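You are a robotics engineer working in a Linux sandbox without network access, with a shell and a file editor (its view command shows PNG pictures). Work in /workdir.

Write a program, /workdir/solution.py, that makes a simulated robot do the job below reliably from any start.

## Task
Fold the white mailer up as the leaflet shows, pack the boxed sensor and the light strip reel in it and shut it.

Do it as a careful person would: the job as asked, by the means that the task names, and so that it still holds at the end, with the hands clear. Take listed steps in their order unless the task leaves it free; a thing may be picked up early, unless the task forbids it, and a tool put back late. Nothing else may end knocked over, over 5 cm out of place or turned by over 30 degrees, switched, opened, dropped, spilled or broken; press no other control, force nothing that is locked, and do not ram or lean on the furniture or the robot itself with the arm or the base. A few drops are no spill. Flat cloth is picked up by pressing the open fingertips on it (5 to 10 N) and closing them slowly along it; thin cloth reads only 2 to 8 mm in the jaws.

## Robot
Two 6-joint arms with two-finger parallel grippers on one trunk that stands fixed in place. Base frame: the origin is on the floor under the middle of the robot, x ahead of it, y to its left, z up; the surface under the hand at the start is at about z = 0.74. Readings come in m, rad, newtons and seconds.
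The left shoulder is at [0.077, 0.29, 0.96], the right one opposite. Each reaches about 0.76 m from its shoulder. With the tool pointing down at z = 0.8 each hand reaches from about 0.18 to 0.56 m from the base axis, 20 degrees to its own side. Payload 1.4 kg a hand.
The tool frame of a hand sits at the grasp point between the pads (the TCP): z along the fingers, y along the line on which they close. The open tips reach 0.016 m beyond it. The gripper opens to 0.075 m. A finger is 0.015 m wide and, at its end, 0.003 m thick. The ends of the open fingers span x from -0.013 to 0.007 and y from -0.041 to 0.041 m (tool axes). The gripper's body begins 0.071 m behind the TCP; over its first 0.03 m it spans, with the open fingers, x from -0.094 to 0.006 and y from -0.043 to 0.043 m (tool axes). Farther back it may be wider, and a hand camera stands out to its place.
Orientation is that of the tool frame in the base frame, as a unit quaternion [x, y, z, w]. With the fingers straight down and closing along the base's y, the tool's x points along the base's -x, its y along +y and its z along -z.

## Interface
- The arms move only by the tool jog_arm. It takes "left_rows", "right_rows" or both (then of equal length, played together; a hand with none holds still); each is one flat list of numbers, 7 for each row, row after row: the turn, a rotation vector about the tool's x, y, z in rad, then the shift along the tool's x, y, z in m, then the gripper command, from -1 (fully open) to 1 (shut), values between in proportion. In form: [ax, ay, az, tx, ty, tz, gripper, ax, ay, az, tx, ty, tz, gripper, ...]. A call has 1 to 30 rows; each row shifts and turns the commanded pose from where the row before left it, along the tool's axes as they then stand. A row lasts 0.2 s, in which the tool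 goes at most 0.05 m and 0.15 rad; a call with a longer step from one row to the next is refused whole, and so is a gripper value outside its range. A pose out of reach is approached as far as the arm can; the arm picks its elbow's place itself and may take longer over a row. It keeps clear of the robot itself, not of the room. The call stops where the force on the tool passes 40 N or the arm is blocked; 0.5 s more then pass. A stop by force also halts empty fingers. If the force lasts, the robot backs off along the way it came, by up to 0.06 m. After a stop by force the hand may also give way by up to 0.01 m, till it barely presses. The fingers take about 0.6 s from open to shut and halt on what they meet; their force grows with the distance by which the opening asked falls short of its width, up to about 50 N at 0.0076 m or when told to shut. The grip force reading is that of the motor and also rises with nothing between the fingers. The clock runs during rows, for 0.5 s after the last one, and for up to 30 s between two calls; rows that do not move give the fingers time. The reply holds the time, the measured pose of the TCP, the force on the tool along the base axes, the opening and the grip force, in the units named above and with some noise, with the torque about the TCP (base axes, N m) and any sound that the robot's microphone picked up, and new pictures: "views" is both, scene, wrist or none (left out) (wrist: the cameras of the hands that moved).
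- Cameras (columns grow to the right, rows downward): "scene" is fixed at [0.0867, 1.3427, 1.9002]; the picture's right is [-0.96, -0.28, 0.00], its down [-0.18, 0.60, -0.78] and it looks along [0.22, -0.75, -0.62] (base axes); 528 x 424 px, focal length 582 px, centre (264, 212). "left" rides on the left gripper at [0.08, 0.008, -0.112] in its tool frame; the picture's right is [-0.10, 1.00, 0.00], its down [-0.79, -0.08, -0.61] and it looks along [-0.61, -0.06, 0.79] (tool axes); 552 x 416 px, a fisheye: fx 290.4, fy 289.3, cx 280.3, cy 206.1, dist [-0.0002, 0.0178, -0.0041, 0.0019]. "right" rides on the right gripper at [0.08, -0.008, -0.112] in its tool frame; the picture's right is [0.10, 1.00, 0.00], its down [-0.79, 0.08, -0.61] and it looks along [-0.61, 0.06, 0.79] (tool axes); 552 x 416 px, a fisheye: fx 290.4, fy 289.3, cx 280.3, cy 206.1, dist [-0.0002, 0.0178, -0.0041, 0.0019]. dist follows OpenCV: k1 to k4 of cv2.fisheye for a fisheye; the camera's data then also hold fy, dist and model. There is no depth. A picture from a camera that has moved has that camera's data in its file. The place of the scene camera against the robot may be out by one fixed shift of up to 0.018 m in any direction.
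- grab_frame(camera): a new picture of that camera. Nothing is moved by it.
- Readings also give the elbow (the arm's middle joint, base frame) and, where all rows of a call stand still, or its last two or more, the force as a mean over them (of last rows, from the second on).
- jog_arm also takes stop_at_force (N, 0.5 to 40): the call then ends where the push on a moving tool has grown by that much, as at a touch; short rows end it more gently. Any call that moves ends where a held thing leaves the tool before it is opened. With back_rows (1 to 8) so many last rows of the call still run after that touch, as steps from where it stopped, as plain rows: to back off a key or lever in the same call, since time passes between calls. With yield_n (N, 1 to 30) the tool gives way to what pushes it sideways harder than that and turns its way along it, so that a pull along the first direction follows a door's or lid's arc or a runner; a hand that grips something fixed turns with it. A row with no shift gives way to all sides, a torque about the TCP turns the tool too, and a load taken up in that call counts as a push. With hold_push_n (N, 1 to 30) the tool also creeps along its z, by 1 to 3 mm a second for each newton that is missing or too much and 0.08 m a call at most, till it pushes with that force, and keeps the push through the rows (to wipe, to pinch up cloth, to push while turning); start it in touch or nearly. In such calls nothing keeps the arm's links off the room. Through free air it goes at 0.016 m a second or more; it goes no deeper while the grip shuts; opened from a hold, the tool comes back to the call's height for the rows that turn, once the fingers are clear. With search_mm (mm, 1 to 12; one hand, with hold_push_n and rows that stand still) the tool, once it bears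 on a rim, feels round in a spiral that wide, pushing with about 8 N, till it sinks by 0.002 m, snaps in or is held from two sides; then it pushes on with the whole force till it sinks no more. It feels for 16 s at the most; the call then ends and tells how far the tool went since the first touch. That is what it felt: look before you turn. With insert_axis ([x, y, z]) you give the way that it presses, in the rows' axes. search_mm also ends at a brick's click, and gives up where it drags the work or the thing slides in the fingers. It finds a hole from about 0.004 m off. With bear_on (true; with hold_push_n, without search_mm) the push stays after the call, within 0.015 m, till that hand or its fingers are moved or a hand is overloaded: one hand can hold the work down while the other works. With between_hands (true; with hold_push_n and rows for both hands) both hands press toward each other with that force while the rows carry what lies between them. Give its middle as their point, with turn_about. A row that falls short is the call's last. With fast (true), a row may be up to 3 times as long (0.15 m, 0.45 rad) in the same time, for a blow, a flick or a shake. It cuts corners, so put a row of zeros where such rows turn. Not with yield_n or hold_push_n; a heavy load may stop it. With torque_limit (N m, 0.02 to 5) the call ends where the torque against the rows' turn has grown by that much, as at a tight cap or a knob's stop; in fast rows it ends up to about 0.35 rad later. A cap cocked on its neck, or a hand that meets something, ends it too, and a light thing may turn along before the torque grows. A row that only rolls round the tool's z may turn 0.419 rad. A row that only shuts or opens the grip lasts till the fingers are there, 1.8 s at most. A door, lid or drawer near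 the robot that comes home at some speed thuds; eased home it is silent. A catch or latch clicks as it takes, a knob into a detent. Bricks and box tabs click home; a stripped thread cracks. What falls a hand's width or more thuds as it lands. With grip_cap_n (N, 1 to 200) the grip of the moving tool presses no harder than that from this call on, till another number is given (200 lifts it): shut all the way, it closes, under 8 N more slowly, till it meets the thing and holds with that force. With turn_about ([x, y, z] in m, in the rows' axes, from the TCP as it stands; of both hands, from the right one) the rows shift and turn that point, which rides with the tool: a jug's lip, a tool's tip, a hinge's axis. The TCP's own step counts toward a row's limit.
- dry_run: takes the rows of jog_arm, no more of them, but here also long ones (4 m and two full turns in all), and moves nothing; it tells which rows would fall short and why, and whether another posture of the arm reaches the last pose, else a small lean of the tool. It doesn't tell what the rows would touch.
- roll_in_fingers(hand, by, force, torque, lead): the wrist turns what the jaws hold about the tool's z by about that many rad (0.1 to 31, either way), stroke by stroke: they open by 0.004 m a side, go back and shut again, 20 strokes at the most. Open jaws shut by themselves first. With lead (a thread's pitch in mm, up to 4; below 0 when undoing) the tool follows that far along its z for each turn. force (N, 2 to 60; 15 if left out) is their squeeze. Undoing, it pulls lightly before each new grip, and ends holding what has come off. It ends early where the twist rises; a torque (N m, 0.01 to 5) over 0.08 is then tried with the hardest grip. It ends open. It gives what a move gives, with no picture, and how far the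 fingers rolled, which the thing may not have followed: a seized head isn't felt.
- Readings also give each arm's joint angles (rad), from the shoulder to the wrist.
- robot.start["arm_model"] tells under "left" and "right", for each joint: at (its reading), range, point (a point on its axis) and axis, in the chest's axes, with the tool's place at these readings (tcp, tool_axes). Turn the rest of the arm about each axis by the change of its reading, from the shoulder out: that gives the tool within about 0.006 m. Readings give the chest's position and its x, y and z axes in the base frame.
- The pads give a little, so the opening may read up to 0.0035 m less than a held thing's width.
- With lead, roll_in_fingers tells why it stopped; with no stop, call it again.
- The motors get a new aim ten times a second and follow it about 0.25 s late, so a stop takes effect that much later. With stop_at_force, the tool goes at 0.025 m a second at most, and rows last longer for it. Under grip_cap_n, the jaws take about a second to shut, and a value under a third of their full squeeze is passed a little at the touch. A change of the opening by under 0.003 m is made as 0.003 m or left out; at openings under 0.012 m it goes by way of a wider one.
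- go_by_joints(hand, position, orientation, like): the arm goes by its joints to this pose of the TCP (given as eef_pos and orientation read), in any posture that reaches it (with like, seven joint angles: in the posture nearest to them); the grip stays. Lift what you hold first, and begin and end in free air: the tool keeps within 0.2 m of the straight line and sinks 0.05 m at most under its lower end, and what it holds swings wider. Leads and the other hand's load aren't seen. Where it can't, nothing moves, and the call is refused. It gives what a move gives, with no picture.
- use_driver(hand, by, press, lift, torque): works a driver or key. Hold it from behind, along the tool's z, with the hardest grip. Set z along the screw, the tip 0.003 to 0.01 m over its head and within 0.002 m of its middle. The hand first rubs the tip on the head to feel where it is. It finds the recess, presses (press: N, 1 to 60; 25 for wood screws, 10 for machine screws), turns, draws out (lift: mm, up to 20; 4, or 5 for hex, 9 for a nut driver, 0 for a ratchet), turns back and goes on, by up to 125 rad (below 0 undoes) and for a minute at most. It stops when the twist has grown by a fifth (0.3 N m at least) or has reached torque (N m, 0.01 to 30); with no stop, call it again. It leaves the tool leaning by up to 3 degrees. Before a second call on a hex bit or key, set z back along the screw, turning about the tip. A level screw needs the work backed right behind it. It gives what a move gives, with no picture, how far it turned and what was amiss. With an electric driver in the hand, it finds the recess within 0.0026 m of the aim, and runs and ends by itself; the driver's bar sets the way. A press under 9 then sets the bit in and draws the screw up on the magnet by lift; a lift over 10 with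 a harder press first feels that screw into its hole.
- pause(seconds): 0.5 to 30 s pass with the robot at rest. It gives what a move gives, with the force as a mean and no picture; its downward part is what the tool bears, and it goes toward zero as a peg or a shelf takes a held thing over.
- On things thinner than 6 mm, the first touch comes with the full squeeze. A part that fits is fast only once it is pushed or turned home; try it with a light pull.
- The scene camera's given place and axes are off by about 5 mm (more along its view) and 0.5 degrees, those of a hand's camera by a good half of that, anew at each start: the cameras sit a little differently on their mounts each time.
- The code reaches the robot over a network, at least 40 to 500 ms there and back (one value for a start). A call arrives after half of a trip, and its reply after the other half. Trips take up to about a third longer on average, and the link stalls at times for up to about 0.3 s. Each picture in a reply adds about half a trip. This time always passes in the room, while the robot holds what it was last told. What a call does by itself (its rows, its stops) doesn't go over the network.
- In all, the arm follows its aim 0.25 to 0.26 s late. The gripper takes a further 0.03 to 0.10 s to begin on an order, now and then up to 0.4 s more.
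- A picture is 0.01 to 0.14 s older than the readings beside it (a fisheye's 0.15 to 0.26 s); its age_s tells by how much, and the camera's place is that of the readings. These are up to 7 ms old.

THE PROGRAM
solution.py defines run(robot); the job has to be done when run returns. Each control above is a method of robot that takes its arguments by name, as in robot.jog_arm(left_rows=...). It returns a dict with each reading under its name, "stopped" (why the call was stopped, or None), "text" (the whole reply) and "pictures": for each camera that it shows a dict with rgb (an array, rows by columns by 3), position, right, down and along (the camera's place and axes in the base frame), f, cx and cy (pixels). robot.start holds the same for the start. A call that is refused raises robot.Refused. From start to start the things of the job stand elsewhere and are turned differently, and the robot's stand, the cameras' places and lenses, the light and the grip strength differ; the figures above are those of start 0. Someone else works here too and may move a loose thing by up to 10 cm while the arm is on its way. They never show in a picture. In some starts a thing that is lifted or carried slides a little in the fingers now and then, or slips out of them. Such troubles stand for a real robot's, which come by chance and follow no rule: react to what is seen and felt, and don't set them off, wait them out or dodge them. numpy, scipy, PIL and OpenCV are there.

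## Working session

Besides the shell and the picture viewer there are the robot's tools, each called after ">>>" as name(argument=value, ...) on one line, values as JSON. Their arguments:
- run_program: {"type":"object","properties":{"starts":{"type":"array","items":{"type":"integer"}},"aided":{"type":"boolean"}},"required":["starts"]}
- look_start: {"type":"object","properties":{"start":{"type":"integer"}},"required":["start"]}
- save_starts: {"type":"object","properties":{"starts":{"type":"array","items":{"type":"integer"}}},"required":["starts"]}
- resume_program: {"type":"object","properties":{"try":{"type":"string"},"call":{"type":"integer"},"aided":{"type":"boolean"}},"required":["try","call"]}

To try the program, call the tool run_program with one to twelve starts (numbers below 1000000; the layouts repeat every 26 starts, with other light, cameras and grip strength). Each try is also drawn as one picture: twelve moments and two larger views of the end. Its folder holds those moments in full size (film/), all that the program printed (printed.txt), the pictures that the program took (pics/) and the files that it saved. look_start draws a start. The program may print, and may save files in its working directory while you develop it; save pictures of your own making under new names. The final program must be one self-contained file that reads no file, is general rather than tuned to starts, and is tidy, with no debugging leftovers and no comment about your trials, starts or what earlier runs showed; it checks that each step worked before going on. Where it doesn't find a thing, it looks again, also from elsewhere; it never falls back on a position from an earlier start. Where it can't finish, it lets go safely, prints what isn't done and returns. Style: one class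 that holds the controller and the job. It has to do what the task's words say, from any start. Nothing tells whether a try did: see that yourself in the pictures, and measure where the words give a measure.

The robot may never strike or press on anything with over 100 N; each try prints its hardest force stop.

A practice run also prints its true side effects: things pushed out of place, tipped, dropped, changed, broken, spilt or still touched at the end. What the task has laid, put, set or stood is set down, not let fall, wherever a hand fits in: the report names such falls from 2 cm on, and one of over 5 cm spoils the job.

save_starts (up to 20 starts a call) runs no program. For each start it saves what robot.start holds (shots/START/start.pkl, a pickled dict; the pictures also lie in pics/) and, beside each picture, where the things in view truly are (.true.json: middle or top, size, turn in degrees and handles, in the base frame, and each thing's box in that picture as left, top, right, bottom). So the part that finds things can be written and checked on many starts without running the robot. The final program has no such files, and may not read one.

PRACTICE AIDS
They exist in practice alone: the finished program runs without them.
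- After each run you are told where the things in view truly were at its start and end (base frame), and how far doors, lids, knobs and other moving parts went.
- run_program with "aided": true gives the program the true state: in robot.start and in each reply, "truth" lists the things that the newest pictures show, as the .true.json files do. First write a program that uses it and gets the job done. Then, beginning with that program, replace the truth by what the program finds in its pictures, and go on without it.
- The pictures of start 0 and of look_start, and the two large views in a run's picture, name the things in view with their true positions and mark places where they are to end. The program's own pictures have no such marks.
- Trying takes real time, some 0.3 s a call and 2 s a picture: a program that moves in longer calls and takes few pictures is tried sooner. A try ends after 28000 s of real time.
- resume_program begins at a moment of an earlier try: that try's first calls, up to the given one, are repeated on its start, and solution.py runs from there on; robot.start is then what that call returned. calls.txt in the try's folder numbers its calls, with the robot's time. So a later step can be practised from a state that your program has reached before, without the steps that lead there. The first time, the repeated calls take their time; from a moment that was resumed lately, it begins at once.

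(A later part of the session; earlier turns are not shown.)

```bash
cd /workdir && cat src/d_fold*
```

```text
    # ---------------------------------------------------------------- the front and back walls

    def ear_path(self, steps, push):
        """Places, tool axes and forces of the right jaws on the front ear, for angles of the wall, the ear and the jaws along it."""
        path = []
        for angle, ear, slant in steps:
            place = self.on_card(("front ear", -1), (-95, -104, -1.5), {"front": angle, ("front ear", -1): ear})[0]
            path.append((place, about(Y, angle) @ tool(0, slant, ear - 90), push * about(Y, angle) @ Z))
        return zip(*path)

    def fork_ear(self):
        """Puts the right jaws round the ear of a front wall that is half up."""
        (place,), (axes,), _ = self.ear_path([(self.angle("front"), self.angle(("front ear", -1)), 52)], 0)
        self.hover({-1: (place - 80 * axes[:, 2] + 15 * Z, axes, 36)})
        self.settle(-1, [place - 55 * axes[:, 2], place], tolerance=3)

    def lift_front(self):
        """Stands the front wall up by its ear, and bends the ear back flat, since it would catch on the side panel."""
        start = self.angle("front")
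        self.shovel(-1, -95, 141.5, 90, 6, 25) if start < 14 else self.fork_ear()
        self.point[-1] = TIP - 1.5 * Y
        self.set_jaws(-1, 0, 30, 4)
        self.note("gap", self.gap(-1), self.where(-1))
        rising = [(8, 43, 6), (18, 41, 15), (30, 37, 28), (44, 30, 42), (60, 22, 52), (76, 12, 55), (90, 2, 55)]
        self.follow(-1, *self.ear_path([step for step in rising if step[0] > start] + [(96, -14, 55), (98, -30, 55)], 7))
        self.note("peak", self.where(-1), peek=1)
        self.follow(-1, *self.ear_path([(90, -8, 55), (74, 3, 55), (58, 4, 52)], 1))
        self.assume("front", 53)
        self.assume(("front ear", -1), 2)
        self.set_jaws(-1, 20, rest=1)
        self.back_out(-1, 65, 25)

    def front_path(self, angles, inset, push=None):
        """Places, tool axes and forces with which the shut right fingers swing the front wall.

        Up to half way they push on its free edge, which friction then carries up; farther on, on its face, inset from that edge.
        """
        path = []
        for angle in angles:
            axes = about(Y, -np.interp(angle, [40, 90, 140], [17, 5, -8])) @ tool(90, 28)
            edge, card = self.on_card("front", (-119, -55, -1.5), {"front": angle})
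            face = self.on_card("front", (inset - np.interp(angle, [100, 135], [114, 119]), -55, -5), {"front": angle})[0]
            depth = min(14, (edge[2] - 3) / -axes[2, 2])
            share, force = np.interp(angle, [75, 95], [0, 1]), push or np.interp(angle, [120, 145, 162], [4.5, 10, 20])
            along = np.interp(angle, [20, 45, 70], [5.5, 3.5, 0]) * card[:, 0]
            path.append(((1 - share) * (edge + axes @ [0, 3.5 + depth / 7, depth]) + share * face, axes, force * card[:, 2] + along))
        return zip(*path)

    def crease_front(self, inset):
        """Folds the front wall nearly onto the floor, from where it springs back to upright.

        Just past upright its ears may catch on the side panels, so the finger waits there for the wall to come along.
        """
        start = self.angle("front")
        places, axes, forces = self.front_path([start] + [a for a in (18, 25, 34, 46, 60, 74, 88) if a > start + 3], inset)
        self.point[-1] = lowest_edge(axes[0])
        self.settle(-1, [places[0] + [-8, 0, 50], places[0] - 8 * X], axes[0], 0, tolerance=2)
        self.move(-1, places[0], force=3 * X, stride=3, rest=0)
        self.follow(-1, places, axes, forces, stride=6)
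        self.follow(-1, *self.front_path([102, 114, 124], inset), stride=6, within=9)
        self.follow(-1, *self.front_path([134, 144, 152, 158, 162], inset), stride=6)
        self.robot.pause(seconds=2)
        self.note("peak", self.where(-1), peek=1)
        self.follow(-1, *self.front_path([150, 128, 104, 80], inset, push=1))
        self.assume("front", 90)
        for s in HAND:
            self.assume(("front ear", s), -36, 12)
        self.move(-1, self.where(-1) + [-12, 0, 55], force=(0, 0, 0), rest=0)

    def see_front(self):
        self.hover({-1: ((-110, -100, 110), tool(65, 22), 0)})
        self.see(-1, {"front": (0, 110), ("front ear", -1): (-55, 45)})

    def fold_front(self):
        """Folds the front wall while the left hand holds the floor down."""
        holding, ear = tool(0, 8, 30), ("front ear", -1)
        for attempt in self.until_bent("front", 80):
            flat = self.angle("front") < 14
            self.align(self.bench(80) + SKEW, FLAT_GRIPS if flat else REAR_GRIPS, slack=1 if flat else 3)
            if flat:
                self.hover({1: self.aside(1)})
                self.start_fold(ear)
            self.hover({1: ((20, 55, 85), holding, 0), -1: ((-95, -170, 90 if flat else 130), tool(0, 10, -45), 25)})
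            self.see(1)
            self.pin(1, 24, 22, holding, 26)
            if flat or self.angle("front") > 38 and self.angle(ear) > 10:
                self.lift_front()
            self.see_front()
            if self.angle("front") > 14:
                self.crease_front(9 + 5 * attempt)
                self.see_front()
            self.let_go(1)

    def start_sides(self):
        """Starts the folds of both inner walls while the back wall is not yet in the way."""
        self.align(self.bench(62), REAR_GRIPS if self.angle(("inner", -1)) < 5 else SIDE_GRIPS)
        for s in -1, 1:
            self.hover({-s: self.aside(-s)})
            self.start_fold(("inner", s))

    def wing_path(self, angles, push=2.2):
        """Places, tool axes and forces with which the left jaws, as a fork round a wing of the lid, swing the back wall."""
        path = []
        for angle in angles:
            wing = np.interp(angle, [0, 10, 20, 40, 60, 80, 100, 130, 150], [45, 35, 25, 20, 15, 5, 0, -10, -16])
            slant = np.interp(angle, [0, 10, 20, 40, 60, 80, 140], [-25, -20, -10, 5, 15, 35, 45])
            place = self.on_card(("wing", 1), (185, 96, -1.5), {"back": angle, "lid": 0, ("wing", 1): wing})[0]
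            path.append((place, about(Y, -angle) @ tool(0, -slant, 90 - wing), push * about(Y, -angle) @ Z))
        return zip(*path)

    def start_back(self):
        """Lifts the back wall half way while the right hand holds the floor down, and keeps the wing in the left jaws."""
        self.start_fold(("wing", 1))
        self.hover({1: ((185, 170, 90), tool(0, 25, 45), 0), -1: ((-10, -20, 110), tool(0, 18), 75)})
        self.see(-1)
        self.press(-1, -10, -10, tool(0, 18), 20)
        self.shovel(1, 185, 136, 82, 25, 25)
        self.follow(1, *self.wing_path([3, 10, 20, 34, 50, 68, 84]))
        self.follow(1, *self.wing_path([66, 48], push=0.5))
        self.assume("back", 46)
        self.let_go(-1)

    def fork_wing(self):
        """Puts the left jaws round the wing of a back wall that is partly up."""
        (place,), (axes,), _ = self.wing_path([self.angle("back")])
        gap = np.interp(self.angle("back"), [15, 40], [40, 66])
        self.hover({1: (place + [0, 110, 30], axes, gap)})
        self.settle(1, [place - 60 * axes[:, 2], place], tolerance=3)
        self.set_jaws(1, 9)

    def fold_back(self):
        """Folds the back wall far over, from where it springs back to nearly upright."""
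        for _ in self.until_bent("back", 60):
            self.start_back() if self.angle("back") < 15 else self.fork_wing()
            self.hover({-1: ((0, -150, 75), tool(0, 10, -35), 0)})
            self.look(-1)
            self.pin(-1, 0, -149, tool(0, 10, -35), 28)
            self.follow(1, *self.wing_path([a for a in (48, 68, 88, 106, 122, 134, 143, 149) if a > self.angle("back") + 8]))
            self.note("peak", peek=-1)
            self.robot.pause(seconds=3)
            self.follow(1, *self.wing_path([130, 105, 80], push=0.7))
            self.assume("back", 76)
            self.assume(("wing", 1), 7)
            self.back_out(1, 65, 30)
            self.let_go(-1)
            self.hover({s: ((-15, s * 200, 140), tool(0, 12, s * 30), 0) for s in HAND})
            self.see(1, {"back": (0, 110), ("wing", 1): (-30, 50)})

    # ---------------------------------------------------------------- the ears

    def back_ear_path(self, s, angles, push=2.5):
        """Places, tool axes and forces with which shut fingers swing a back ear in."""
        path = []
        for angle in angles:
            share = np.clip(angle / 135, 0, 1)
            place, card = self.on_card(("back ear", s), (71, s * 130, -7), {("back ear", s): angle})
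            path.append((place, tool(s * 15 * share, 38 * share, s * (43 - 15 * share)), push * card[:, 2]))
        return zip(*path)

    def fold_back_ear(self, s):
        start = self.angle(("back ear", s))
        places, axes, forces = self.back_ear_path(s, [start] + [a for a in (20, 42, 64, 86, 106, 124, 140, 152) if a > start + 8])
        clear = places[0] - 24 * unit(forces[0])
        self.hover({s: (clear - 70 * axes[0][:, 2] + 30 * Z, axes[0], 0)})
        self.settle(s, [clear - 30 * axes[0][:, 2], clear], tolerance=2, stride=20)
        self.move(s, places[0], stride=12, rest=0)
        self.follow(s, places[1:], axes[1:], forces[1:])
        self.note("peak", peek=s)
        self.follow(s, *self.back_ear_path(s, [125, 98, 70], push=0.5))
        self.assume(("back ear", s), 76)
        self.assume("back", self.angle("back"))
        self.back_out(s, 90)

    def front_ear_path(self, s, angles, wall=None):
        """Places and tool axes of jaws that hold a front ear from above."""
        path = []
        for angle in angles:
            place, card = self.on_card(("front ear", s), (-93, s * 124, 0), {("front ear", s): angle, "front": wall or self.angle("front")})
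            path.append((place, card @ np.c_[-s * Y, -s * Z, X]))
        return zip(*path)

    def fold_front_ear(self, s):
        """The rear finger gets behind a front ear and sweeps it into the jaws, which turn it in."""
        start = max(self.angle(("front ear", s)), 22)
        (behind, place), (_, axes) = self.front_ear_path(s, [self.angle(("front ear", s)) - 24, start])
        behind -= s * 30 * axes[:, 1]
        self.hover({s: (behind - 70 * axes[:, 2], axes, 60)})
        self.settle(s, behind, tolerance=2.5)
        self.move(s, place, jaws=12, stride=8, rest=0)
        self.set_jaws(s, 0, 20, 4)
        self.note("gap", self.gap(s))
        self.touched = True
        if self.gap(s) > 0.4:
            self.move(s, *self.front_ear_path(s, [a for a in range(30, 160, 18) if a > start], 87), swing=0.14, rest=4)
            self.note("peak", peek=-s)
            self.move(s, *self.front_ear_path(s, [135, 115], 87), swing=0.14, rest=0)
            self.move(s, *self.front_ear_path(s, [100, 85], 92), swing=0.14)
            self.assume(("front ear", s), 85)
        self.set_jaws(s, 30)
        self.move(s, self.where(s) + 60 * Z)

    def fold_ears(self, s):
        """Turns in both ears of one side while the other hand holds the blank down."""
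        back, front = ("back ear", s), ("front ear", s)
        if self.angle(back) > 62 and self.angle(front) > 70:
            return
        self.align(self.bench(62), SIDE_GRIPS, slack=6 if self.state[0] > self.table_edge + 40 else 1)
        self.hover({hand: ((-15, hand * 200, 140), tool(0, 12, hand * 30), 0) for hand in HAND})
        self.see(-s)
        self.pin(-s, -15, -s * 149, tool(0, 12, -s * 32), 26)
        self.see(s, {front: (-55, 100)})
        for _ in self.until_bent(back, 62):
            self.fold_back_ear(s)
            self.see(s, {"back": (40, 100), back: (-10, 110)})
        for _ in self.until_bent(front, 70):
            self.fold_front_ear(s)
            self.see(s, {"front": (65, 105), front: (-55, 110)})
        self.let_go(-s)

    # ---------------------------------------------------------------- the side walls

    @staticmethod
    def beside(s):
        """The pose of a hand that waits beside a side wall and looks at it."""
        return (-5, s * 240, 110), tool(0, 15, s * 45), 25

    def hold_by_ear(self, s):
        """Takes a back ear, stands the back wall upright by it, and presses it onto the floor.

        An ear on a wall that leans back is too high for the side wall to be rolled over it.
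        """
        def place(wall, ear):
            return self.on_card(("back ear", s), (88, s * 127, 0), {"back": wall, ("back ear", s): ear})[0]

        for _ in range(3):
            self.hover({s: ((-20, s * 90, 140), tool(0, 22), 34)})
            self.see(s)
            wall, tilt = self.angle("back"), 38
            start, axes = place(wall, self.angle(("back ear", s))), tool(0, np.clip(tilt + wall - 87, 5, tilt))
            self.settle(s, [start - 70 * axes[:, 2], start], axes, tolerance=2.5)
            self.set_jaws(s, 0, 35, 5)
            self.note("gap", self.gap(s))
            if self.gap(s) > 0.4:
                self.move(s, [place(89, 88)] * 2, tool(0, tilt, -s * 3), [-X - 2 * Z, -10 * Z], stride=8)
                self.assume(("back ear", s), 92, 6)
                for _ in range(3):
                    self.assume("back", 88, 5)
                    self.see(-s)
                    self.note("back", self.angle("back"), tilt)
                    if abs(self.angle("back") - 88.5) < 2:
                        break
                    tilt += np.clip(1.5 * (88.5 - self.angle("back")), -4, 4)
                    self.move(s, place(89, 88), tool(0, tilt, -s * 3))
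                return
            self.release(s)
        raise Unfinished("the mailer could not be held by its ear")

    def hold_by_wall(self, s, x, z, tilt, goal):
        """Takes a finished side wall from above, slides the tray to a pose, and holds it down there."""
        axes, place = tool(0, tilt), np.array([x, s * 90, z])
        for _ in range(3):
            self.hover({s: (place + [-15, s * 10, 70], axes, 36)})
            self.see(s)
            self.settle(s, [place + [-8, 0, 45], place], tolerance=2)
            self.set_jaws(s, 0, 45, 5)
            self.note("gap", self.gap(s))
            if 5 < self.gap(s) < 14:
                place = self.where(s)
                if self.off(goal) > 1:
                    self.forget(POSE, goal, [4, 4, 0.04])
                self.move(s, [place] * 2, axes, [0 * Z, -10 * Z], stride=8, swing=0.05)
                return
            self.release(s)
        raise Unfinished("the mailer could not be held by its wall")

    def release(self, s):
        """Lets go of the ear or wall that a hand holds."""
        self.move(s, self.where(s), force=(0, 0, 0), rest=0)
        self.set_jaws(s, 32)
        self.move(s, self.where(s) + [-20, 0, 70], rest=0)

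    def side_path(self, s, angles, push=2.3):
        """Places, tool axes and forces with which the jaws, as a fork round the inner wall, swing the outer wall."""
        path = []
        for angle in angles:
            inner, tilt = np.interp(angle, [0, 40], [45, 10]), np.interp(angle, [14, 74], [15, ROLL_TILT + 3])
            place = self.on_card(("inner", s), (-5, s * 178, -1.5), {("outer", s): angle, ("top", s): 0, ("inner", s): inner})[0]
            path.append((place, tool(0, tilt, s * (90 - angle - inner)), push * about(X, s * angle) @ Z))
        return zip(*path)

    def start_side(self, s):
        """Lifts the outer wall to upright, from where it springs back half way."""
        self.shovel(s, -5, 221, 164, 15, 45)
        self.follow(s, *self.side_path(s, [5, 14, 26, 42, 58, 74, 88]))
        self.note("peak", peek=-s)
        self.follow(s, *self.side_path(s, [66, 44], push=0.4))
        self.assume(("outer", s), 42)
        self.assume(("inner", s), 19)
        self.back_out(s, 75, 25)

    def roll_path(self, s, steps):
        """Places of the inner fingertip on the inner wall, tool axes, forces and openings.

        A step holds the outer, top and inner angle, the distance from the inner crease, the tool's lean, the force, and
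        the opening. With no opening given, the other finger holds the outer wall upright and the force is downward.
        """
        path = []
        for outer, top, inner, along, lean, force, *gap in steps:
            angles = {("outer", s): outer, ("top", s): top, ("inner", s): inner}
            place, card = self.on_card(("inner", s), (ROLL_X, s * (163 + along), -1.5), angles)
            opening = gap[0] if gap else (96 - s * place[1]) / np.cos(np.radians(lean))
            path.append((place, tool(0, ROLL_TILT, s * lean), force * (card[:, 2] if gap else -Z), opening))
        return zip(*path)

    def approach(self, s, place, axes, gap):
        """Brings a hand from beside a side wall, along its fingers, to a place."""
        self.move(s, [(ROLL_X, s * 250, self.where(s)[2]), place - 50 * axes[:, 2], place], axes, jaws=gap)

    def raise_side(self, s):
        """Pushes the outer wall upright and bends its top over. The top gives only while the finger pushes close to it."""
        raising = [(self.angle(("outer", s)) - 14, 0, 20, 16, 68, 0, 0), (56, 2, 22, 15, 66, 2, 0), (72, 2, 22, 15, 60, 2.2, 20),
                   (89, 4, 23, 15, 52, 2.5, 45)]
        bending = [(90, top, inner, 14, 45, force, 45) for top, inner, force in
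                   ((10, 28, 6), (20, 31, 10), (38, 33, 12), (62, 35, 13), (90, 35, 13))]
        places, axes, forces, gaps = self.roll_path(s, raising + bending)
        self.point[s] = TIP
        self.approach(s, places[0], axes[0], 0)
        self.follow(s, places[1:], axes[1:], forces[1:], gaps[1:], finger=-s)
        self.note("bent", places[-1] - self.where(s), side=s)
        self.follow(s, *self.roll_path(s, [(90, 72, 25, 18, 38, 2), (90, 68, 24, 34, 26, 1.5), (90, 68, 24, 50, 18, 1.5)]), finger=-s)

    def prop_side(self, s):
        """Pushes a side that has sprung open upright again, with the other finger over its fold."""
        angles = np.linspace(self.angle(("outer", s)) - 14, 90, 5)
        places = [self.on_card(("outer", s), (ROLL_X, s * 139, -1.5), {("outer", s): angle})[0] for angle in angles]
        axes = [tool(0, ROLL_TILT, s * lean) for lean in np.linspace(55, 38, 5)]
        self.point[s] = TIP + s * 33 * Y
        self.approach(s, places[0], axes[0], 66)
        self.follow(s, places[1:], axes[1:], (0, -s * 3.5, 0))
        self.follow(s, *self.roll_path(s, [(90, 55, 55, 46, 30, 1), (90, 60, 60, 48, 20, 1.5)]), finger=-s)

    def roll_side(self, s):
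        """Folds the inner wall down with a finger far out on it, since the tabs get over the floor only when pushed from close by."""
        sprung = self.angle(("top", s)) + self.angle(("inner", s)) > 70
        self.prop_side(s) if sprung else self.raise_side(s)
        steps = [(86, 29, 50, 15, 2), (97, 39, 49, 11, 2.5), (97, 56, 48, 5, 2), (97, 66, 47, -3, 1)]
        self.follow(s, *self.roll_path(s, [(90, *step) for step in steps[int(sprung):]]), finger=-s)

    def squeeze_side(self, s):
        """Squeezes the inner wall against the outer one, rocking it until its tabs are over their slots."""
        self.point[s] = TIP
        place = np.array([ROLL_X, s * 89, self.where(s)[2]])
        self.set_jaws(s, 0, 35, 5)
        self.note("squeezed", self.gap(s), self.where(s), side=s)
        for lean in -6, 8, -6, 8, -6:
            if self.gap(s) < 12:
                break
            self.move(s, place, tool(0, ROLL_TILT, s * lean), (0, 0, 0), swing=0.05, rest=2)
            self.note("rocked", self.gap(s), self.where(s), side=s)

    def seat_tabs(self, s):
        """Leans the jaws inward, so that the inner pad draws the tabs down into their slots, and lets go.

        The mailer has to be free to slide along as the wrist gives way.
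        """
        self.release(-s)
        self.hover({-s: self.beside(-s)})
        self.set_jaws(s, 0, 14, 1)
        start = self.where(s)
        for lean in 9, 13, 17, 21, 24:
            self.move(s, start, tool(0, ROLL_TILT, -s * lean), -7 * Z, swing=0.05, rest=2)
            self.note("leant", lean, self.gap(s), self.where(s), np.degrees(self.true_arm(s)[1][1, 2]), self.clicks, side=s)
            if self.clicks:
                break
        self.move(s, start, tool(0, ROLL_TILT, -s * 4), (0, 0, 0), swing=0.08)
        self.state[:2] += (self.frame()[1] @ (self.where(s) - start))[:2]
        self.set_jaws(s, 38)
        self.note("open", self.gap(s), self.where(s), side=s)
        self.move(s, self.where(s) + np.outer([8, 90], Z), tool(0, ROLL_TILT), rest=2)

    def side_closed(self, s):
        """Looks whether a side that was rolled stands closed or has sprung open."""
        for ear in "front ear", "back ear":
            self.assume((ear, s), 88, 3)
        panels = [ANGLE[name, s] for name in ("outer", "top", "inner")]
        shapes = np.radians([(90, 82, 98), (52, 58, 48), (51, 42, 63), (44, 8, 24)])
        self.forget(panels, shapes[0 if self.clicks else 1], 0.07)
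        self.doubt(POSE, [6, 6, 0.05])
        self.hover({s: self.beside(s)})
        if not self.refit_from(self.take_view(s), panels, shapes, 0.07):
            self.see(s)
            self.refit_from(self.take_view(s), panels, shapes, 0.07)
        self.see(s)
        return self.angle(("outer", s)) > 80

    def click_side(self, s):
        """Presses the tabs fully home from the top of the wall."""
        axes, place = tool(0, ROLL_TILT), np.array([ROLL_X, s * 87.5, 62])
        self.hover({s: (place + 55 * Z, axes, 3)})
        self.point[s] = lowest_edge(axes)
        self.settle(s, place + 13 * Z)
        self.move(s, place - 3 * Z, stride=3)
        self.move(s, [place] * 3, force=np.outer([-6, -13, -20], Z), rest=2)
        self.note("pressed", self.where(s), self.felt(s), side=s)
        self.let_go(s, 45)

    def lock(self, s):
        """Notes that a side is locked, so that its panels and the walls at its ears move no more."""
        self.locked.add(s)
        for panel in "front", "back", *((name, s) for name in SIDE_PANELS if name != "wing"):
            self.assume(panel, 89.7, 0.3)
            self.loose.discard(ANGLE[panel])

    def fold_side(self, s):
        """Rolls one side over its ears until its tabs are home, while the other hand holds the mailer.

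        They are home when they click, or when the side stays closed after they were twice seated and pressed.
        """
        outer, inner = ("outer", s), ("inner", s)
        if not self.locked and self.angle(outer) < 25:
            self.align(self.bench(62), SIDE_GRIPS)
        for attempt in self.until(lambda: s in self.locked, f"the {HAND[s]} side does not stay closed"):
            self.clicks = 0
            self.hover({s: self.beside(s)})
            self.hold_by_wall(-s, -12, 35, 32, self.bench(62)) if -s in self.locked else self.hold_by_ear(-s)
            self.side_closed(s) if self.angle(outer) > 25 else self.see(s)
            for _ in self.until_bent(outer, 25):
                self.start_fold(inner)
                self.hover({s: self.beside(s)})
                self.start_side(s)
                self.see(s, {outer: (0, 95)})
            self.roll_side(s)
            self.squeeze_side(s)
            self.seat_tabs(s)
            if self.side_closed(s):
                if not self.clicks:
                    self.click_side(s)
                if self.clicks or attempt:
                    self.lock(s)
```

```bash
cd /workdir && cat src/b_core.py
```

```text
class Unfinished(Exception):
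    """A step of the job could not be done."""


class Bumped(Unfinished):
    """A move was stopped by what a hand met."""


class MailerJob:
    def __init__(self, robot):
        self.robot = robot
        self.reading = robot.start
        self.state = np.zeros(STATE_SIZE)
        self.state[:2] = 420, 0
        self.cov = np.diag(np.r_[300, 300, 3, np.full(len(PANELS) - 1, 0.003), ARM_SPREAD, ARM_SPREAD] ** 2)
        self.last_posture = {s: np.zeros(6) for s in HAND}
        self.white = {s: None for s in HAND}
        self.table_edge, self.table_end = TRUNK_FRONT, 1000.0
        self.items, self.packed, self.locked, self.clicks = {}, set(), set(), 0
        self.loose = {ANGLE[panel] for panel in PANELS[1:]}
        self.command = {s: self.read_pose(s) for s in HAND}
        self.aim = dict(self.command)
        self.lag = {s: LAG.copy() for s in HAND}
        self.rising = {s: np.zeros(6, int) for s in HAND}
        self.load = {s: np.zeros(3) for s in HAND}
        self.point = {s: TIP for s in HAND}
        self.jaws = {s: 75.0 for s in HAND}
        self.strayed = set()
        self.touched = False

    # ---------------------------------------------------------------- where things are

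    def read_pose(self, s):
        return (np.array(self.reading[HAND[s] + "_eef_pos"]) * 1000,
                Rotation.from_quat(self.reading[HAND[s] + "_orientation"]).as_matrix())

    def read_joints(self, s):
        return inverse(s, *self.read_pose(s))[0]

    def gap(self, s):
        return self.reading[HAND[s] + "_finger_gap"] * 1000

    def nearness(self, s, q):
        """How much of what was learnt at the last posture still holds at this one."""
        return np.exp(-np.linalg.norm(q - self.last_posture[s]) / 0.6)

    def error_basis(self, s, q):
        """Change of the true joint angles with the first entries of the arm's state."""
        tcp, axes, points, joints = forward(s, q)
        levers = np.cross(joints, tcp + axes @ [-30, 0, -110] - points)[:, 2]
        motion = np.r_[np.cross(joints, [400, 0, TABLE] - points).T / 300, joints.T]
        stand = np.linalg.solve(motion.T @ motion + 1e-3 * np.eye(6), motion.T) / [300, 300, 300, 1, 1, 1]
        return np.c_[np.eye(6), self.nearness(s, q) * np.eye(6), np.diag(levers), stand]

    def joint_error(self, s, q, rising, state):
        """True less read joint angles."""
        return self.error_basis(s, q) @ state[ARM[s] + JOINTS] - BACKLASH * (2 * rising - 1)

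    def arrive(self, s, q):
        """Carries the share of the joint errors that depends on the posture over to a new one."""
        keep, local = 0.9 * self.nearness(s, q), ARM[s] + WOBBLE
        self.state[local] *= keep
        self.cov[local, :] *= keep
        self.cov[:, local] *= keep
        self.doubt(local, ARM_SPREAD[WOBBLE] * np.sqrt(1 - keep ** 2))
        self.last_posture[s] = q

    def learn(self, rows, misses, noise):
        """Kalman update with measurements that depend on the state by these rows."""
        gain = self.cov @ rows.T @ np.linalg.inv(rows @ self.cov @ rows.T + noise ** 2 * np.eye(len(rows)))
        self.state += gain @ misses
        self.cov = self.cov - gain @ rows @ self.cov

    def true_arm(self, s):
        q = self.read_joints(s)
        return forward(s, q + self.joint_error(s, q, self.rising[s], self.state))

    def frame(self):
        """Origin and axes of the mailer frame."""
        return np.array([self.state[0], self.state[1], TABLE]), turn(self.state[2] * Z)

    def where(self, s):
        """The hand's working point in the mailer frame."""
        tcp, axes = self.true_arm(s)[:2]
        origin, heading = self.frame()
        return (tcp + axes @ self.point[s] - origin) @ heading

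    def angle(self, panel):
        return np.degrees(self.state[ANGLE[panel]])

    def doubt(self, indices, spread):
        """Makes parts of the state less certain."""
        self.cov[indices, indices] += np.square(spread)

    def forget(self, indices, values, spread):
        """Starts parts of the state afresh."""
        self.state[indices] = values
        self.cov[indices, :] = self.cov[:, indices] = 0
        self.doubt(indices, spread)

    # ---------------------------------------------------------------- seeing

    def take_view(self, s):
        """A picture of a hand's camera, split into white, green and brown, with the arm's posture."""
        picture = self.robot.grab_frame(camera=HAND[s])["pictures"][HAND[s]]
        return self.make_view(s, picture)

    def make_view(self, s, picture):
        rgb = picture["rgb"].astype(np.float32)
        tcp, axes = self.read_pose(s)
        left, _, right = np.linalg.svd(np.c_[picture["right"], picture["down"], picture["along"]])
        q = self.read_joints(s)
        view = dict(s=s, picture=picture, q=q, rising=self.rising[s].copy(), gap=self.gap(s),
                    eye=(np.array(picture["position"]) * 1000 - tcp) @ axes, axes=axes.T @ left @ right)
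        lens, eye, camera = self.camera(view, self.state)[:3]
        hidden = np.zeros(rgb.shape[:2], np.uint8)
        for hand in HAND:
            tcp, axes = self.true_arm(hand)[:2]
            for part in hand_parts(self.gap(hand))[:5 if hand == s else None]:
                corners = part @ axes.T + tcp
                if ((corners - eye) @ camera[:, 2]).max() > 20:
                    outline = project(lens, eye, camera, (corners[:, None] + corners).reshape(-1, 3) / 2)
                    cv2.fillConvexPoly(hidden, cv2.convexHull(np.round(outline).astype(np.int32)), 1)
        hidden = cv2.dilate(hidden, np.ones((15, 15), np.uint8))
        hidden[:3] = hidden[-3:] = hidden[:, :3] = hidden[:, -3:] = 1
        smooth = cv2.GaussianBlur(rgb, (0, 0), 1.5)
        table = (smooth[..., 1] > 1.25 * smooth[..., 0]) & (smooth[..., 1] > 0.98 * smooth[..., 2]) & (hidden == 0)
        if self.white[s] is None:
            bright = smooth.min(2) > 0.75 * np.percentile(smooth.min(2), 99)
            self.white[s] = unit(np.median(smooth[bright], axis=0))
        green = np.median(smooth[table], axis=0) if table.sum() > 500 else 160 * self.white[s] * [0.68, 1.04, 0.9]
        level = green[1] / self.white[s][1]
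        colours = np.array([self.white[s] * 2 * level, green, self.white[s] * level * [1.5, 1.15, 0.75]])
        mix = cv2.GaussianBlur((rgb @ np.linalg.inv(colours)).astype(np.float32), (0, 0), 0.8)
        view.update(rgb=smooth / (self.white[s] * 2 * level), hidden=hidden.astype(np.float32),
                    white=mix[..., 0].copy(), green=mix[..., 1].copy(), brown=mix[..., 2].copy())
        return view

    def camera(self, view, state):
        """Lens, place and axes of a view's camera, the tool's axes and place, and the arm's joint axes."""
        s, picture = view["s"], view["picture"]
        tcp, axes, points, joints = forward(s, view["q"] + self.joint_error(s, view["q"], view["rising"], state))
        mount, optics = state[ARM[s] + MOUNT], state[ARM[s] + LENS]
        lens = dict(dist=picture["dist"], focus=np.array([picture["f"], picture["fy"]]) * (1 + optics[0]),
                    centre=[picture["cx"], picture["cy"]] + optics[1:])
        return lens, tcp + axes @ (view["eye"] + mount[:3]), axes @ turn(mount[3:]) @ view["axes"], axes, tcp, points, joints

    def expected_edges(self, view, state):
        """The mailer's outline against the table and its visible brown cut edges, as the state has them."""
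        lens, eye, camera = self.camera(view, state)[:3]
        rots, shifts = place_panels(state)
        own = rots[EDGE_PANEL]
        points = np.einsum("nij,nj->ni", own, EDGE_POINT) + shifts[EDGE_PANEL]
        outward, face = np.einsum("nij,nj->ni", own, EDGE_NORMAL), own[:, :, 2]
        along, sight = np.cross(face, outward), unit(points - eye)
        across = unit(np.cross(along, sight))
        across *= np.where((across * outward).sum(1) < 0, -1, 1)[:, None]
        border = points + across * CARD / 2 * np.where(EDGE_CUT, abs((across * face).sum(1)), 1)[:, None]
        seen = nearest_card(rots, shifts, eye, points) > 1 - 4 / np.linalg.norm(points - eye, axis=1)
        seen &= abs((along * sight).sum(1)) < 0.93
        free = np.isinf(nearest_card(rots, shifts, eye, np.vstack([border + 2 * across, border + 5 * across])))
        outline = seen & free.reshape(2, -1).all(0) & (sight[:, 2] < -0.15)
        outline &= (eye[0] - self.table_edge) * sight[:, 2] < (eye[2] - TABLE) * sight[:, 0]
        rim = seen & EDGE_CUT & ((outward * sight).sum(1) < -0.3)
        rim &= nearest_card(rots, shifts, eye, points + 4 * outward) > 1 - 4 / np.linalg.norm(points - eye, axis=1)
        index = np.r_[np.flatnonzero(outline), np.flatnonzero(rim)]
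        points = np.vstack([border[outline], points[rim]])
        pixels, ahead, aside = project(lens, eye, camera, points + np.array([0 * points, along[index], across[index]]))
        tangent = unit(ahead - pixels)
        normal = tangent[:, ::-1] * [1, -1]
        scale = ((aside - pixels) * normal).sum(1)
        keep = pick(view["hidden"], pixels[None])[0] < 0.5 if len(index) else np.zeros(0, bool)
        edges = dict(point=points, pixel=pixels, tangent=tangent, normal=normal * np.sign(scale)[:, None], scale=abs(scale),
                     across=across[index], panel=EDGE_PANEL[index], rim=np.arange(len(index)) >= outline.sum())
        return {key: value[keep] for key, value in edges.items()}

    @staticmethod
    def edge_response(view, edges, reach):
        """How much the picture looks like each edge, at half pixel steps across it."""
        steps = np.arange(-2 * reach - 10, 2 * reach + 11) / 2
        pixels = edges["pixel"][:, None] + steps[:, None] * edges["normal"][:, None]
        along = [pixels + k * edges["tangent"][:, None] for k in (-2, 0, 2)]
        green, brown, white = (sum(pick(view[key], p) for p in along) / 3 for key in ("green", "brown", "white"))
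        card = white + 0.7 * brown

        def at(profile, *shifts):
            return sum(profile[:, 10 + k:profile.shape[1] - 10 + k] for k in shifts) / len(shifts)

        table = at(green, 7, 10) / np.maximum(at(green, 7, 10) + at(card, 7, 10), 0.15)
        shaded = (at(card, -3, -5) - at(card, 3, 5)) / (np.maximum(at(card, -4), at(card, -9)) + 0.1).clip(0.25)
        step = np.maximum(at(green, 3, 5) - at(green, -3, -5), 0.6 * shaded * np.clip(4 * table - 2, 0, 1))
        ridge = at(brown, -2, 0, 2) - np.maximum(at(brown, -10), at(brown, 10))
        response = np.where(edges["rim"][:, None], 1.5 * ridge, step)
        return steps[10:-10], response * (pick(view["hidden"], pixels)[:, 10:-10] < 0.5)

    def edge_jacobian(self, view, state, points, normals, push, panels=None):
        """Change with the state of where points show, along pixel normals; push is its gradient with respect to each point."""
        lens, eye, camera, axes, _, joint_points, joints = self.camera(view, state)
        rows, arm = np.zeros((len(points), STATE_SIZE)), ARM[view["s"]]
        moment = np.cross(points, push)

        def swing(pivots, directions):
            return moment @ directions.T + push @ np.cross(pivots, directions).T

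        rows[:, arm + MOUNT] = -np.c_[push @ axes, swing(np.tile(eye, (3, 1)), axes.T)]
        rows[:, arm + LENS] = np.c_[((project(lens, eye, camera, points) - lens["centre"]) * normals).sum(1), normals]
        if panels is not None:
            rots, shifts = place_panels(state)
            creases = np.einsum("kij,kj->ki", rots, CREASE)
            creases[0] = Z
            rows[:, :2] = push[:, :2]
            rows[:, 2:2 + len(PANELS)] = swing(np.einsum("kij,kj->ki", rots, PIVOT) + shifts, creases) * MOVED_BY[panels]
            rows[:, arm + JOINTS] = -swing(joint_points, joints) @ self.error_basis(view["s"], view["q"])
        return rows

    def fit(self, view, start, reaches=(14, 9, 6, 4, 3)):
        """Fits the state to a view. Gives the state, its covariance, and the edges with whether each was found."""
        state, cov = start.copy(), self.cov
        scale = np.sqrt(np.diag(self.cov))
        prior = np.linalg.inv(self.cov / np.outer(scale, scale))
        for reach in reaches:
            edges = self.expected_edges(view, state)
            edges["found"] = np.zeros(len(edges["rim"]), bool)
            if len(edges["rim"]) < 10:
                break
            steps, response = self.edge_response(view, edges, reach)
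            best = np.clip((response * (1 - 0.4 * (steps / reach) ** 2)).argmax(1), 1, len(steps) - 2)
            before, peak, after = (response[np.arange(len(best)), best + k] for k in (-1, 0, 1))
            offset = steps[best] + np.clip(0.25 * (before - after) / np.minimum(before - 2 * peak + after, -1e-6), -0.5, 0.5)
            valid = (peak > 0.25) & (abs(offset) < reach - 0.4)
            rows = scale * self.edge_jacobian(view, state, edges["point"], edges["normal"],
                                              edges["across"] * edges["scale"][:, None], edges["panel"])
            noise = np.hypot(1.0, 0.8 * edges["scale"]) * max(1, reach / 4)
            miss = offset
            for tolerance in (reach / 2, reach / 3, reach / 4):
                weight = valid / (1 + (miss / max(tolerance, 0.8)) ** 2) / noise ** 2
                information = prior + rows.T @ (rows * weight[:, None])
                change = np.linalg.solve(information, rows.T @ (weight * offset) + prior @ ((self.state - state) / scale))
                miss = offset - rows @ change
            state += change * scale
            cov = np.linalg.inv(information) * np.outer(scale, scale)
            edges["found"] = valid & (abs(miss) < np.maximum(1.3, 0.9 * edges["scale"]))
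        return state, cov, edges

    def match(self, view, state):
        """Evidence for a state: the edges that show, less some for those that don't. Edges that coincide count once."""
        edges = self.expected_edges(view, state)
        if not len(edges["rim"]):
            return 0.0
        crowd = np.exp(-cdist(edges["pixel"], edges["pixel"], "sqeuclidean") / 12).sum(1)
        return float(((np.clip(self.edge_response(view, edges, 3)[1].max(1) / 0.5, 0, 1) - 0.4) / crowd).sum())

    def likely_shifts(self, view, reach=40):
        """The changes of the mailer's pose by which most edges fall on something like them, best first."""
        edges = self.expected_edges(view, self.state)
        if len(edges["rim"]) < 10:
            return []
        rows = self.edge_jacobian(view, self.state, edges["point"], edges["normal"], edges["across"] * edges["scale"][:, None], edges["panel"])
        response = cv2.dilate(np.clip(self.edge_response(view, edges, reach)[1] / 0.5, 0, 1).astype(np.float32), np.ones((1, 9)))
        shifts = np.mgrid[-30:31:3, -30:31:3, -0.18:0.19:0.03].reshape(3, -1).T
        offsets = np.clip(np.round(2 * (shifts @ rows[:, POSE].T + reach)), 0, 4 * reach).astype(int)
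        score = response[np.arange(len(rows)), offsets].mean(1) - 0.0015 * np.linalg.norm(shifts * [1, 1, 150], axis=1)
        best = shifts[score.argmax()]
        return [best, shifts[np.where(np.linalg.norm((shifts - best) * [1, 1, 150], axis=1) > 12, score, -1).argmax()]]

    def calibrate_camera(self, views):
        """Finds the open fingertips in some views of one hand, which ties its camera to the tool."""
        view = views[0]
        for side in (1, -1):
            lens, eye, camera, axes, tcp = self.camera(view, self.state)[:5]
            tip = tcp + axes @ [7, side * (view["gap"] / 2 + 1.5), 15]
            pixel = project(lens, eye, camera, tip)
            grid = pixel + np.stack(np.meshgrid(*[np.arange(-22, 22, 0.25)] * 2), -1)
            patches = []
            for each in views:
                white, green = pick(each["white"], grid), pick(each["green"], grid)
                dark = np.percentile(white[green < 0.25], 10) if (green < 0.25).any() else 0.3
                light = max(np.percentile(white, 97), 0.8)
                patches.append(green * light / (light - dark) + (white - dark) / (light - dark))
            labels = cv2.connectedComponents((np.median(patches, axis=0) < 0.5).astype(np.uint8))[1]
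            rooted = labels[-1][labels[-1] > 0]
            if not len(rooted):
                return False
            finger = grid[labels == np.bincount(rooted).argmax()]
            end = finger[finger[:, 1] < finger[:, 1].min() + 3]
            if np.ptp(end[:, 0]) > 12 or end[:, 1].min() < pixel[1] - 21:
                return False
            push = (project(lens, eye, camera, tip + np.eye(3)) - pixel).T
            self.learn(self.edge_jacobian(view, self.state, np.array([tip, tip]), np.eye(2), push), end.mean(0) - pixel, 0.5)
        return True

    def table_map(self, view, image, height=0.0, pitch=4.0):
        """An image of a view laid onto the table, rows along x from 0 and columns along y from -700; 0 where unseen."""
        xs, ys = np.meshgrid(np.arange(0, 1000, pitch), np.arange(-700, 700, pitch), indexing="ij")
        pixels = project(*self.camera(view, self.state)[:3], np.stack([xs, ys, 0 * xs + TABLE + height], -1))
        return pick(image.astype(np.float32), pixels) * (pick(view["hidden"], pixels) < 0.5)

    def silhouette(self, eye, pose):
        """The part of the table that the mailer hides from an eye, in cells of 4 mm round the middle of its floor."""
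        state, hidden = self.state.copy(), np.zeros((171, 171), np.float32)
        state[POSE] = pose
        for rot, shift, outline in zip(*place_panels(state), OUTLINE):
            rays = outline @ rot[:, :2].T + shift - eye
            corners = eye[:2] - pose[:2] + rays[:, :2] * (TABLE - eye[2]) / np.minimum(rays[:, 2:], -40)
            cv2.fillPoly(hidden, [np.int32(np.round((corners[:, ::-1] / 4 + 85) * 16))], 1, shift=4)
        return hidden

    def search_mailer(self, view, swing):
        """Poses, turned by up to swing degrees, at which the mailer as it is folded covers the picture's white best, best first."""
        card = (view["white"] > 0.45) & (abs(view["green"]) < 0.35)
        evidence, eye = self.table_map(view, card * 1.0 - (view["green"] > 0.45)), self.camera(view, self.state)[1]
        found = []
        for heading in self.state[2] + np.radians(np.arange(-swing, swing, 4)):
            pose = np.r_[self.state[:2], heading]
            for _ in range(2):
                inside = self.silhouette(eye, pose)
                shape = inside - 1.5 * (cv2.dilate(inside, np.ones((11, 11), np.uint8)) - inside)
                score = cv2.filter2D(evidence, -1, shape, borderType=cv2.BORDER_CONSTANT)
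                pose = np.r_[4.0 * np.array(np.unravel_index(score.argmax(), score.shape)) - [0, 700], wrapped(heading)]
            found.append((score.max(), *pose))
        peaks = [f for i, f in enumerate(found) if f[0] >= max(found[i - 1][0], found[(i + 1) % len(found)][0])]
        return [np.array(f[1:]) for f in sorted(peaks, reverse=True)[:3]]

    # ---------------------------------------------------------------- moving

    def plan(self, s, places, axes=None, force=None, jaws=None, stride=35.0, swing=0.11):
        """Rows that take the hand's working point through places of the mailer frame.

        axes, force (that the hand exerts) and jaws are given once or for each place, and change evenly on the way.
        The joints' lag and their give under the force are added to the command.
        """
        places = np.reshape(places, (-1, 3)).astype(float)
        origin, heading = self.frame()
        tcp0, axes0 = self.aim[s]
        count = len(places)
        all_axes = np.broadcast_to(axes0 if axes is None else heading @ axes, (count, 3, 3))
        forces = np.broadcast_to(self.load[s] if force is None else np.asarray(force, float) @ heading.T, (count, 3))
        gaps = np.broadcast_to(self.jaws[s] if jaws is None else jaws, (count,))
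        if self.load[s].any() or forces.any():
            self.touched = True
            last = inverse(s, tcp0, axes0)[0]
        else:
            last = inverse(s, *self.true_arm(s)[:2])[0]
        rows, place0 = [], tcp0 + axes0 @ self.point[s]
        for place1, axes1, force1, gap1 in zip(origin + places @ heading.T, all_axes, forces, gaps):
            twist = rotvec(axes0.T @ axes1)
            steps = int(max(1, np.ceil(np.linalg.norm(place1 - place0) / stride), np.ceil(np.linalg.norm(twist) / swing)))
            for part in np.arange(1, steps + 1) / steps:
                place, tool_axes = place0 + part * (place1 - place0), axes0 @ turn(part * twist)
                self.aim[s] = place - tool_axes @ self.point[s], tool_axes
                q = inverse(s, *self.aim[s])[0]
                moved = abs(q - last) > 0.001
                self.rising[s], last = np.where(moved, q > last, self.rising[s]), np.where(moved, q, last)
                points, joints = forward(s, q)[2:]
                give = np.cross(joints, place - points) @ (self.load[s] + part * (force1 - self.load[s])) / STIFFNESS
                command = q - self.joint_error(s, q, self.rising[s], self.state) + self.lag[s][self.rising[s], range(6)] + give
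                rows.append(self.order(s, command, self.jaws[s] + part * (gap1 - self.jaws[s])))
            place0, axes0, self.load[s], self.jaws[s] = place1, axes1, force1.copy(), float(gap1)
        return rows

    def order(self, s, q, gap):
        q = np.clip(q, LIMITS[:, 0] + 0.005, LIMITS[:, 1] - 0.005)
        q[2] = max(q[2], FOREARM_BEND + 0.1)
        return (*forward(s, q)[:2], gap)

    def play(self, orders, rest=1, **options):
        """Takes one or both hands through their commanded poses, then rests.

        A stop puts the commands of both hands back to where they are. If it was only card that left the jaws, they go on.
        """
        count = max(len(own) for own in orders.values()) + rest
        last = {s: orders[s][-1] if orders.get(s) else (*self.command[s], self.jaws[s]) for s in HAND}
        hands, steps = list(orders), [{s: (orders.get(s, [])[k:] or [last[s]])[0] for s in HAND} for k in range(count)]
        stops = 0
        while steps:
            rows, done = {s: [] for s in hands}, []
            while steps and len(done) < 25:
                moves = {s: (steps[0][s][0] - self.command[s][0], rotvec(self.command[s][1].T @ steps[0][s][1])) for s in hands}
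                parts = int(max(max(np.linalg.norm(shift) / 49, np.linalg.norm(twist) / 0.148) for shift, twist in moves.values())) + 1
                for s, (shift, twist) in moves.items():
                    rows[s] += [*twist / parts, *shift @ self.command[s][1] / parts / 1000, 1 - steps[0][s][2] / 37.5]
                    self.command[s] = self.command[s][0] + shift / parts, self.command[s][1] @ turn(twist / parts)
                done.append(steps.pop(0) if parts == 1 else None)
            self.reading = self.robot.jog_arm(**{HAND[s] + "_rows": [float(v) for v in rows[s]] for s in hands}, **options)
            self.clicks += "".join(re.findall(r"heard:.*", self.reading["text"])).count("click")
            self.strayed |= {s for s in hands if HAND[s] + " hand out of reach" in self.reading["text"]}
            if self.reading["stopped"]:
                self.strayed = set()
                self.command, stops = {s: self.read_pose(s) for s in HAND}, stops + 1
                if "left the tool" not in self.reading["stopped"] or stops > 3:
                    self.aim, self.load = {s: self.true_arm(s)[:2] for s in HAND}, {s: np.zeros(3) for s in HAND}
                    raise Bumped("a hand was stopped on its way")
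                row = int(re.search(r"row (\d+)", self.reading["stopped"] + " row 1").group(1))
                hands, steps = list(HAND), [step for step in done[row - 1:] if step] + steps or [last]

    def resync(self, s):
        """After rows that fell short, makes the robot's commanded pose known again. The hand must be in free air."""
        if s in self.strayed:
            tcp, axes = self.read_pose(s)
            with suppress(self.robot.Refused):
                self.reading = self.robot.go_by_joints(hand=HAND[s], position=(tcp / 1000).tolist(),
                                                       orientation=Rotation.from_matrix(axes).as_quat().tolist())
            self.command[s], self.strayed = (tcp, axes), self.strayed - {s}

    def move(self, s, places, axes=None, force=None, jaws=None, stride=35.0, swing=0.11, rest=1):
        self.play({s: self.plan(s, places, axes, force, jaws, stride, swing)}, rest)

    def hover(self, poses):
        """Takes hands by their joints through free air to poses: place, tool axes and opening."""
        origin, heading = self.frame()
        orders = {}
        for s, (place, axes, gap) in poses.items():
            self.resync(s)
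            self.point[s] = TIP
            start, end = inverse(s, *self.aim[s])[0], inverse(s, origin + heading @ (place - axes @ TIP), heading @ axes)[0]
            way = [forward(s, q)[:2] for q in np.linspace(start, end, int(abs(end - start).max() / 0.1) + 2)[1:]]
            orders[s] = self.plan(s, [(tcp + own @ TIP - origin) @ heading for tcp, own in way], [heading.T @ own for _, own in way],
                                  (0, 0, 0), np.linspace(self.jaws[s], gap, len(way) + 1)[1:], stride=45, swing=0.145)
        self.play(orders, rest=2)

    def settle(self, s, place, axes=None, jaws=None, tolerance=1.2, stride=35.0):
        """Moves through free air, then learns the joints' lag from what is missing until the hand is there."""
        for _ in range(4):
            self.resync(s)
            before = self.read_joints(s)
            self.move(s, place, axes, (0, 0, 0), jaws, stride, rest=2)
            place, axes = np.reshape(place, (-1, 3))[-1], None
            q = self.read_joints(s)
            lag = inverse(s, *self.command[s])[0] - q
            missing = inverse(s, *self.aim[s])[0] - q - self.joint_error(s, q, self.rising[s], self.state)
            for j, up in enumerate(self.rising[s]):
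                sign = 2 * up - 1
                if (q[j] - before[j]) * sign > 0.0015:
                    self.lag[s][up, j] += 0.7 * np.clip(lag[j] - self.lag[s][up, j], -0.015, 0.015)
                elif missing[j] * sign > 0.002:
                    self.lag[s][up, j] += 0.002 * sign
            self.lag[s] = np.clip(self.lag[s], LAG - 0.022, LAG + 0.022)
            if np.linalg.norm(self.where(s) - place) < tolerance:
                break

    def set_jaws(self, s, gap, cap=200, rest=3):
        self.jaws[s] = float(gap)
        self.play({s: []}, rest, grip_cap_n=cap)

    def compliance(self, s):
        """How far (mm/N) the working point gives way, in the mailer frame."""
        tcp, axes, points, joints = self.true_arm(s)
        levers = np.cross(joints, tcp + axes @ self.point[s] - points) @ self.frame()[1]
        return levers.T @ (levers / STIFFNESS[:, None])

    def make_up(self, s, place, extra):
        """The extra force with which the next move makes up for what the working point is short of a place."""
        extra = extra + 0.7 * np.linalg.solve(self.compliance(s) + 0.3 * np.eye(3), place - self.where(s))
        return extra * min(1, 9 / max(np.linalg.norm(extra), 1e-6))

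    def follow(self, s, places, axes, forces, jaws=None, finger=0, stride=12.0, within=np.inf):
        """Takes the working point, or one fingertip, through places against a load. Tries up to thrice to get within reach of each."""
        count, extra = len(places), np.zeros(3)
        for place, own, force, gap in zip(places, np.broadcast_to(axes, (count, 3, 3)), np.broadcast_to(forces, (count, 3)),
                                          np.broadcast_to(self.jaws[s] if jaws is None else jaws, count)):
            if finger:
                self.point[s] = TIP + finger * gap / 2 * Y
            for _ in range(3):
                self.move(s, place, own, force + extra, gap, stride, rest=0)
                self.note("follow", place, place - self.where(s), force + extra, trace=s)
                extra = self.make_up(s, place, extra)
                if np.linalg.norm((place - self.where(s))[:2]) < within:
                    break

    def on_card(self, panel, point, angles={}):
        """Place in the mailer frame of a point given on the flat blank, and the panel's axes (z: its inner face)."""
        state = self.state.copy()
        state[POSE] = 0
        for name, degrees in angles.items():
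            state[ANGLE[name]] = np.radians(degrees)
        rot, shift = (each[PANELS.index(panel)] for each in place_panels(state))
        return rot @ point + shift - TABLE * Z, rot
```

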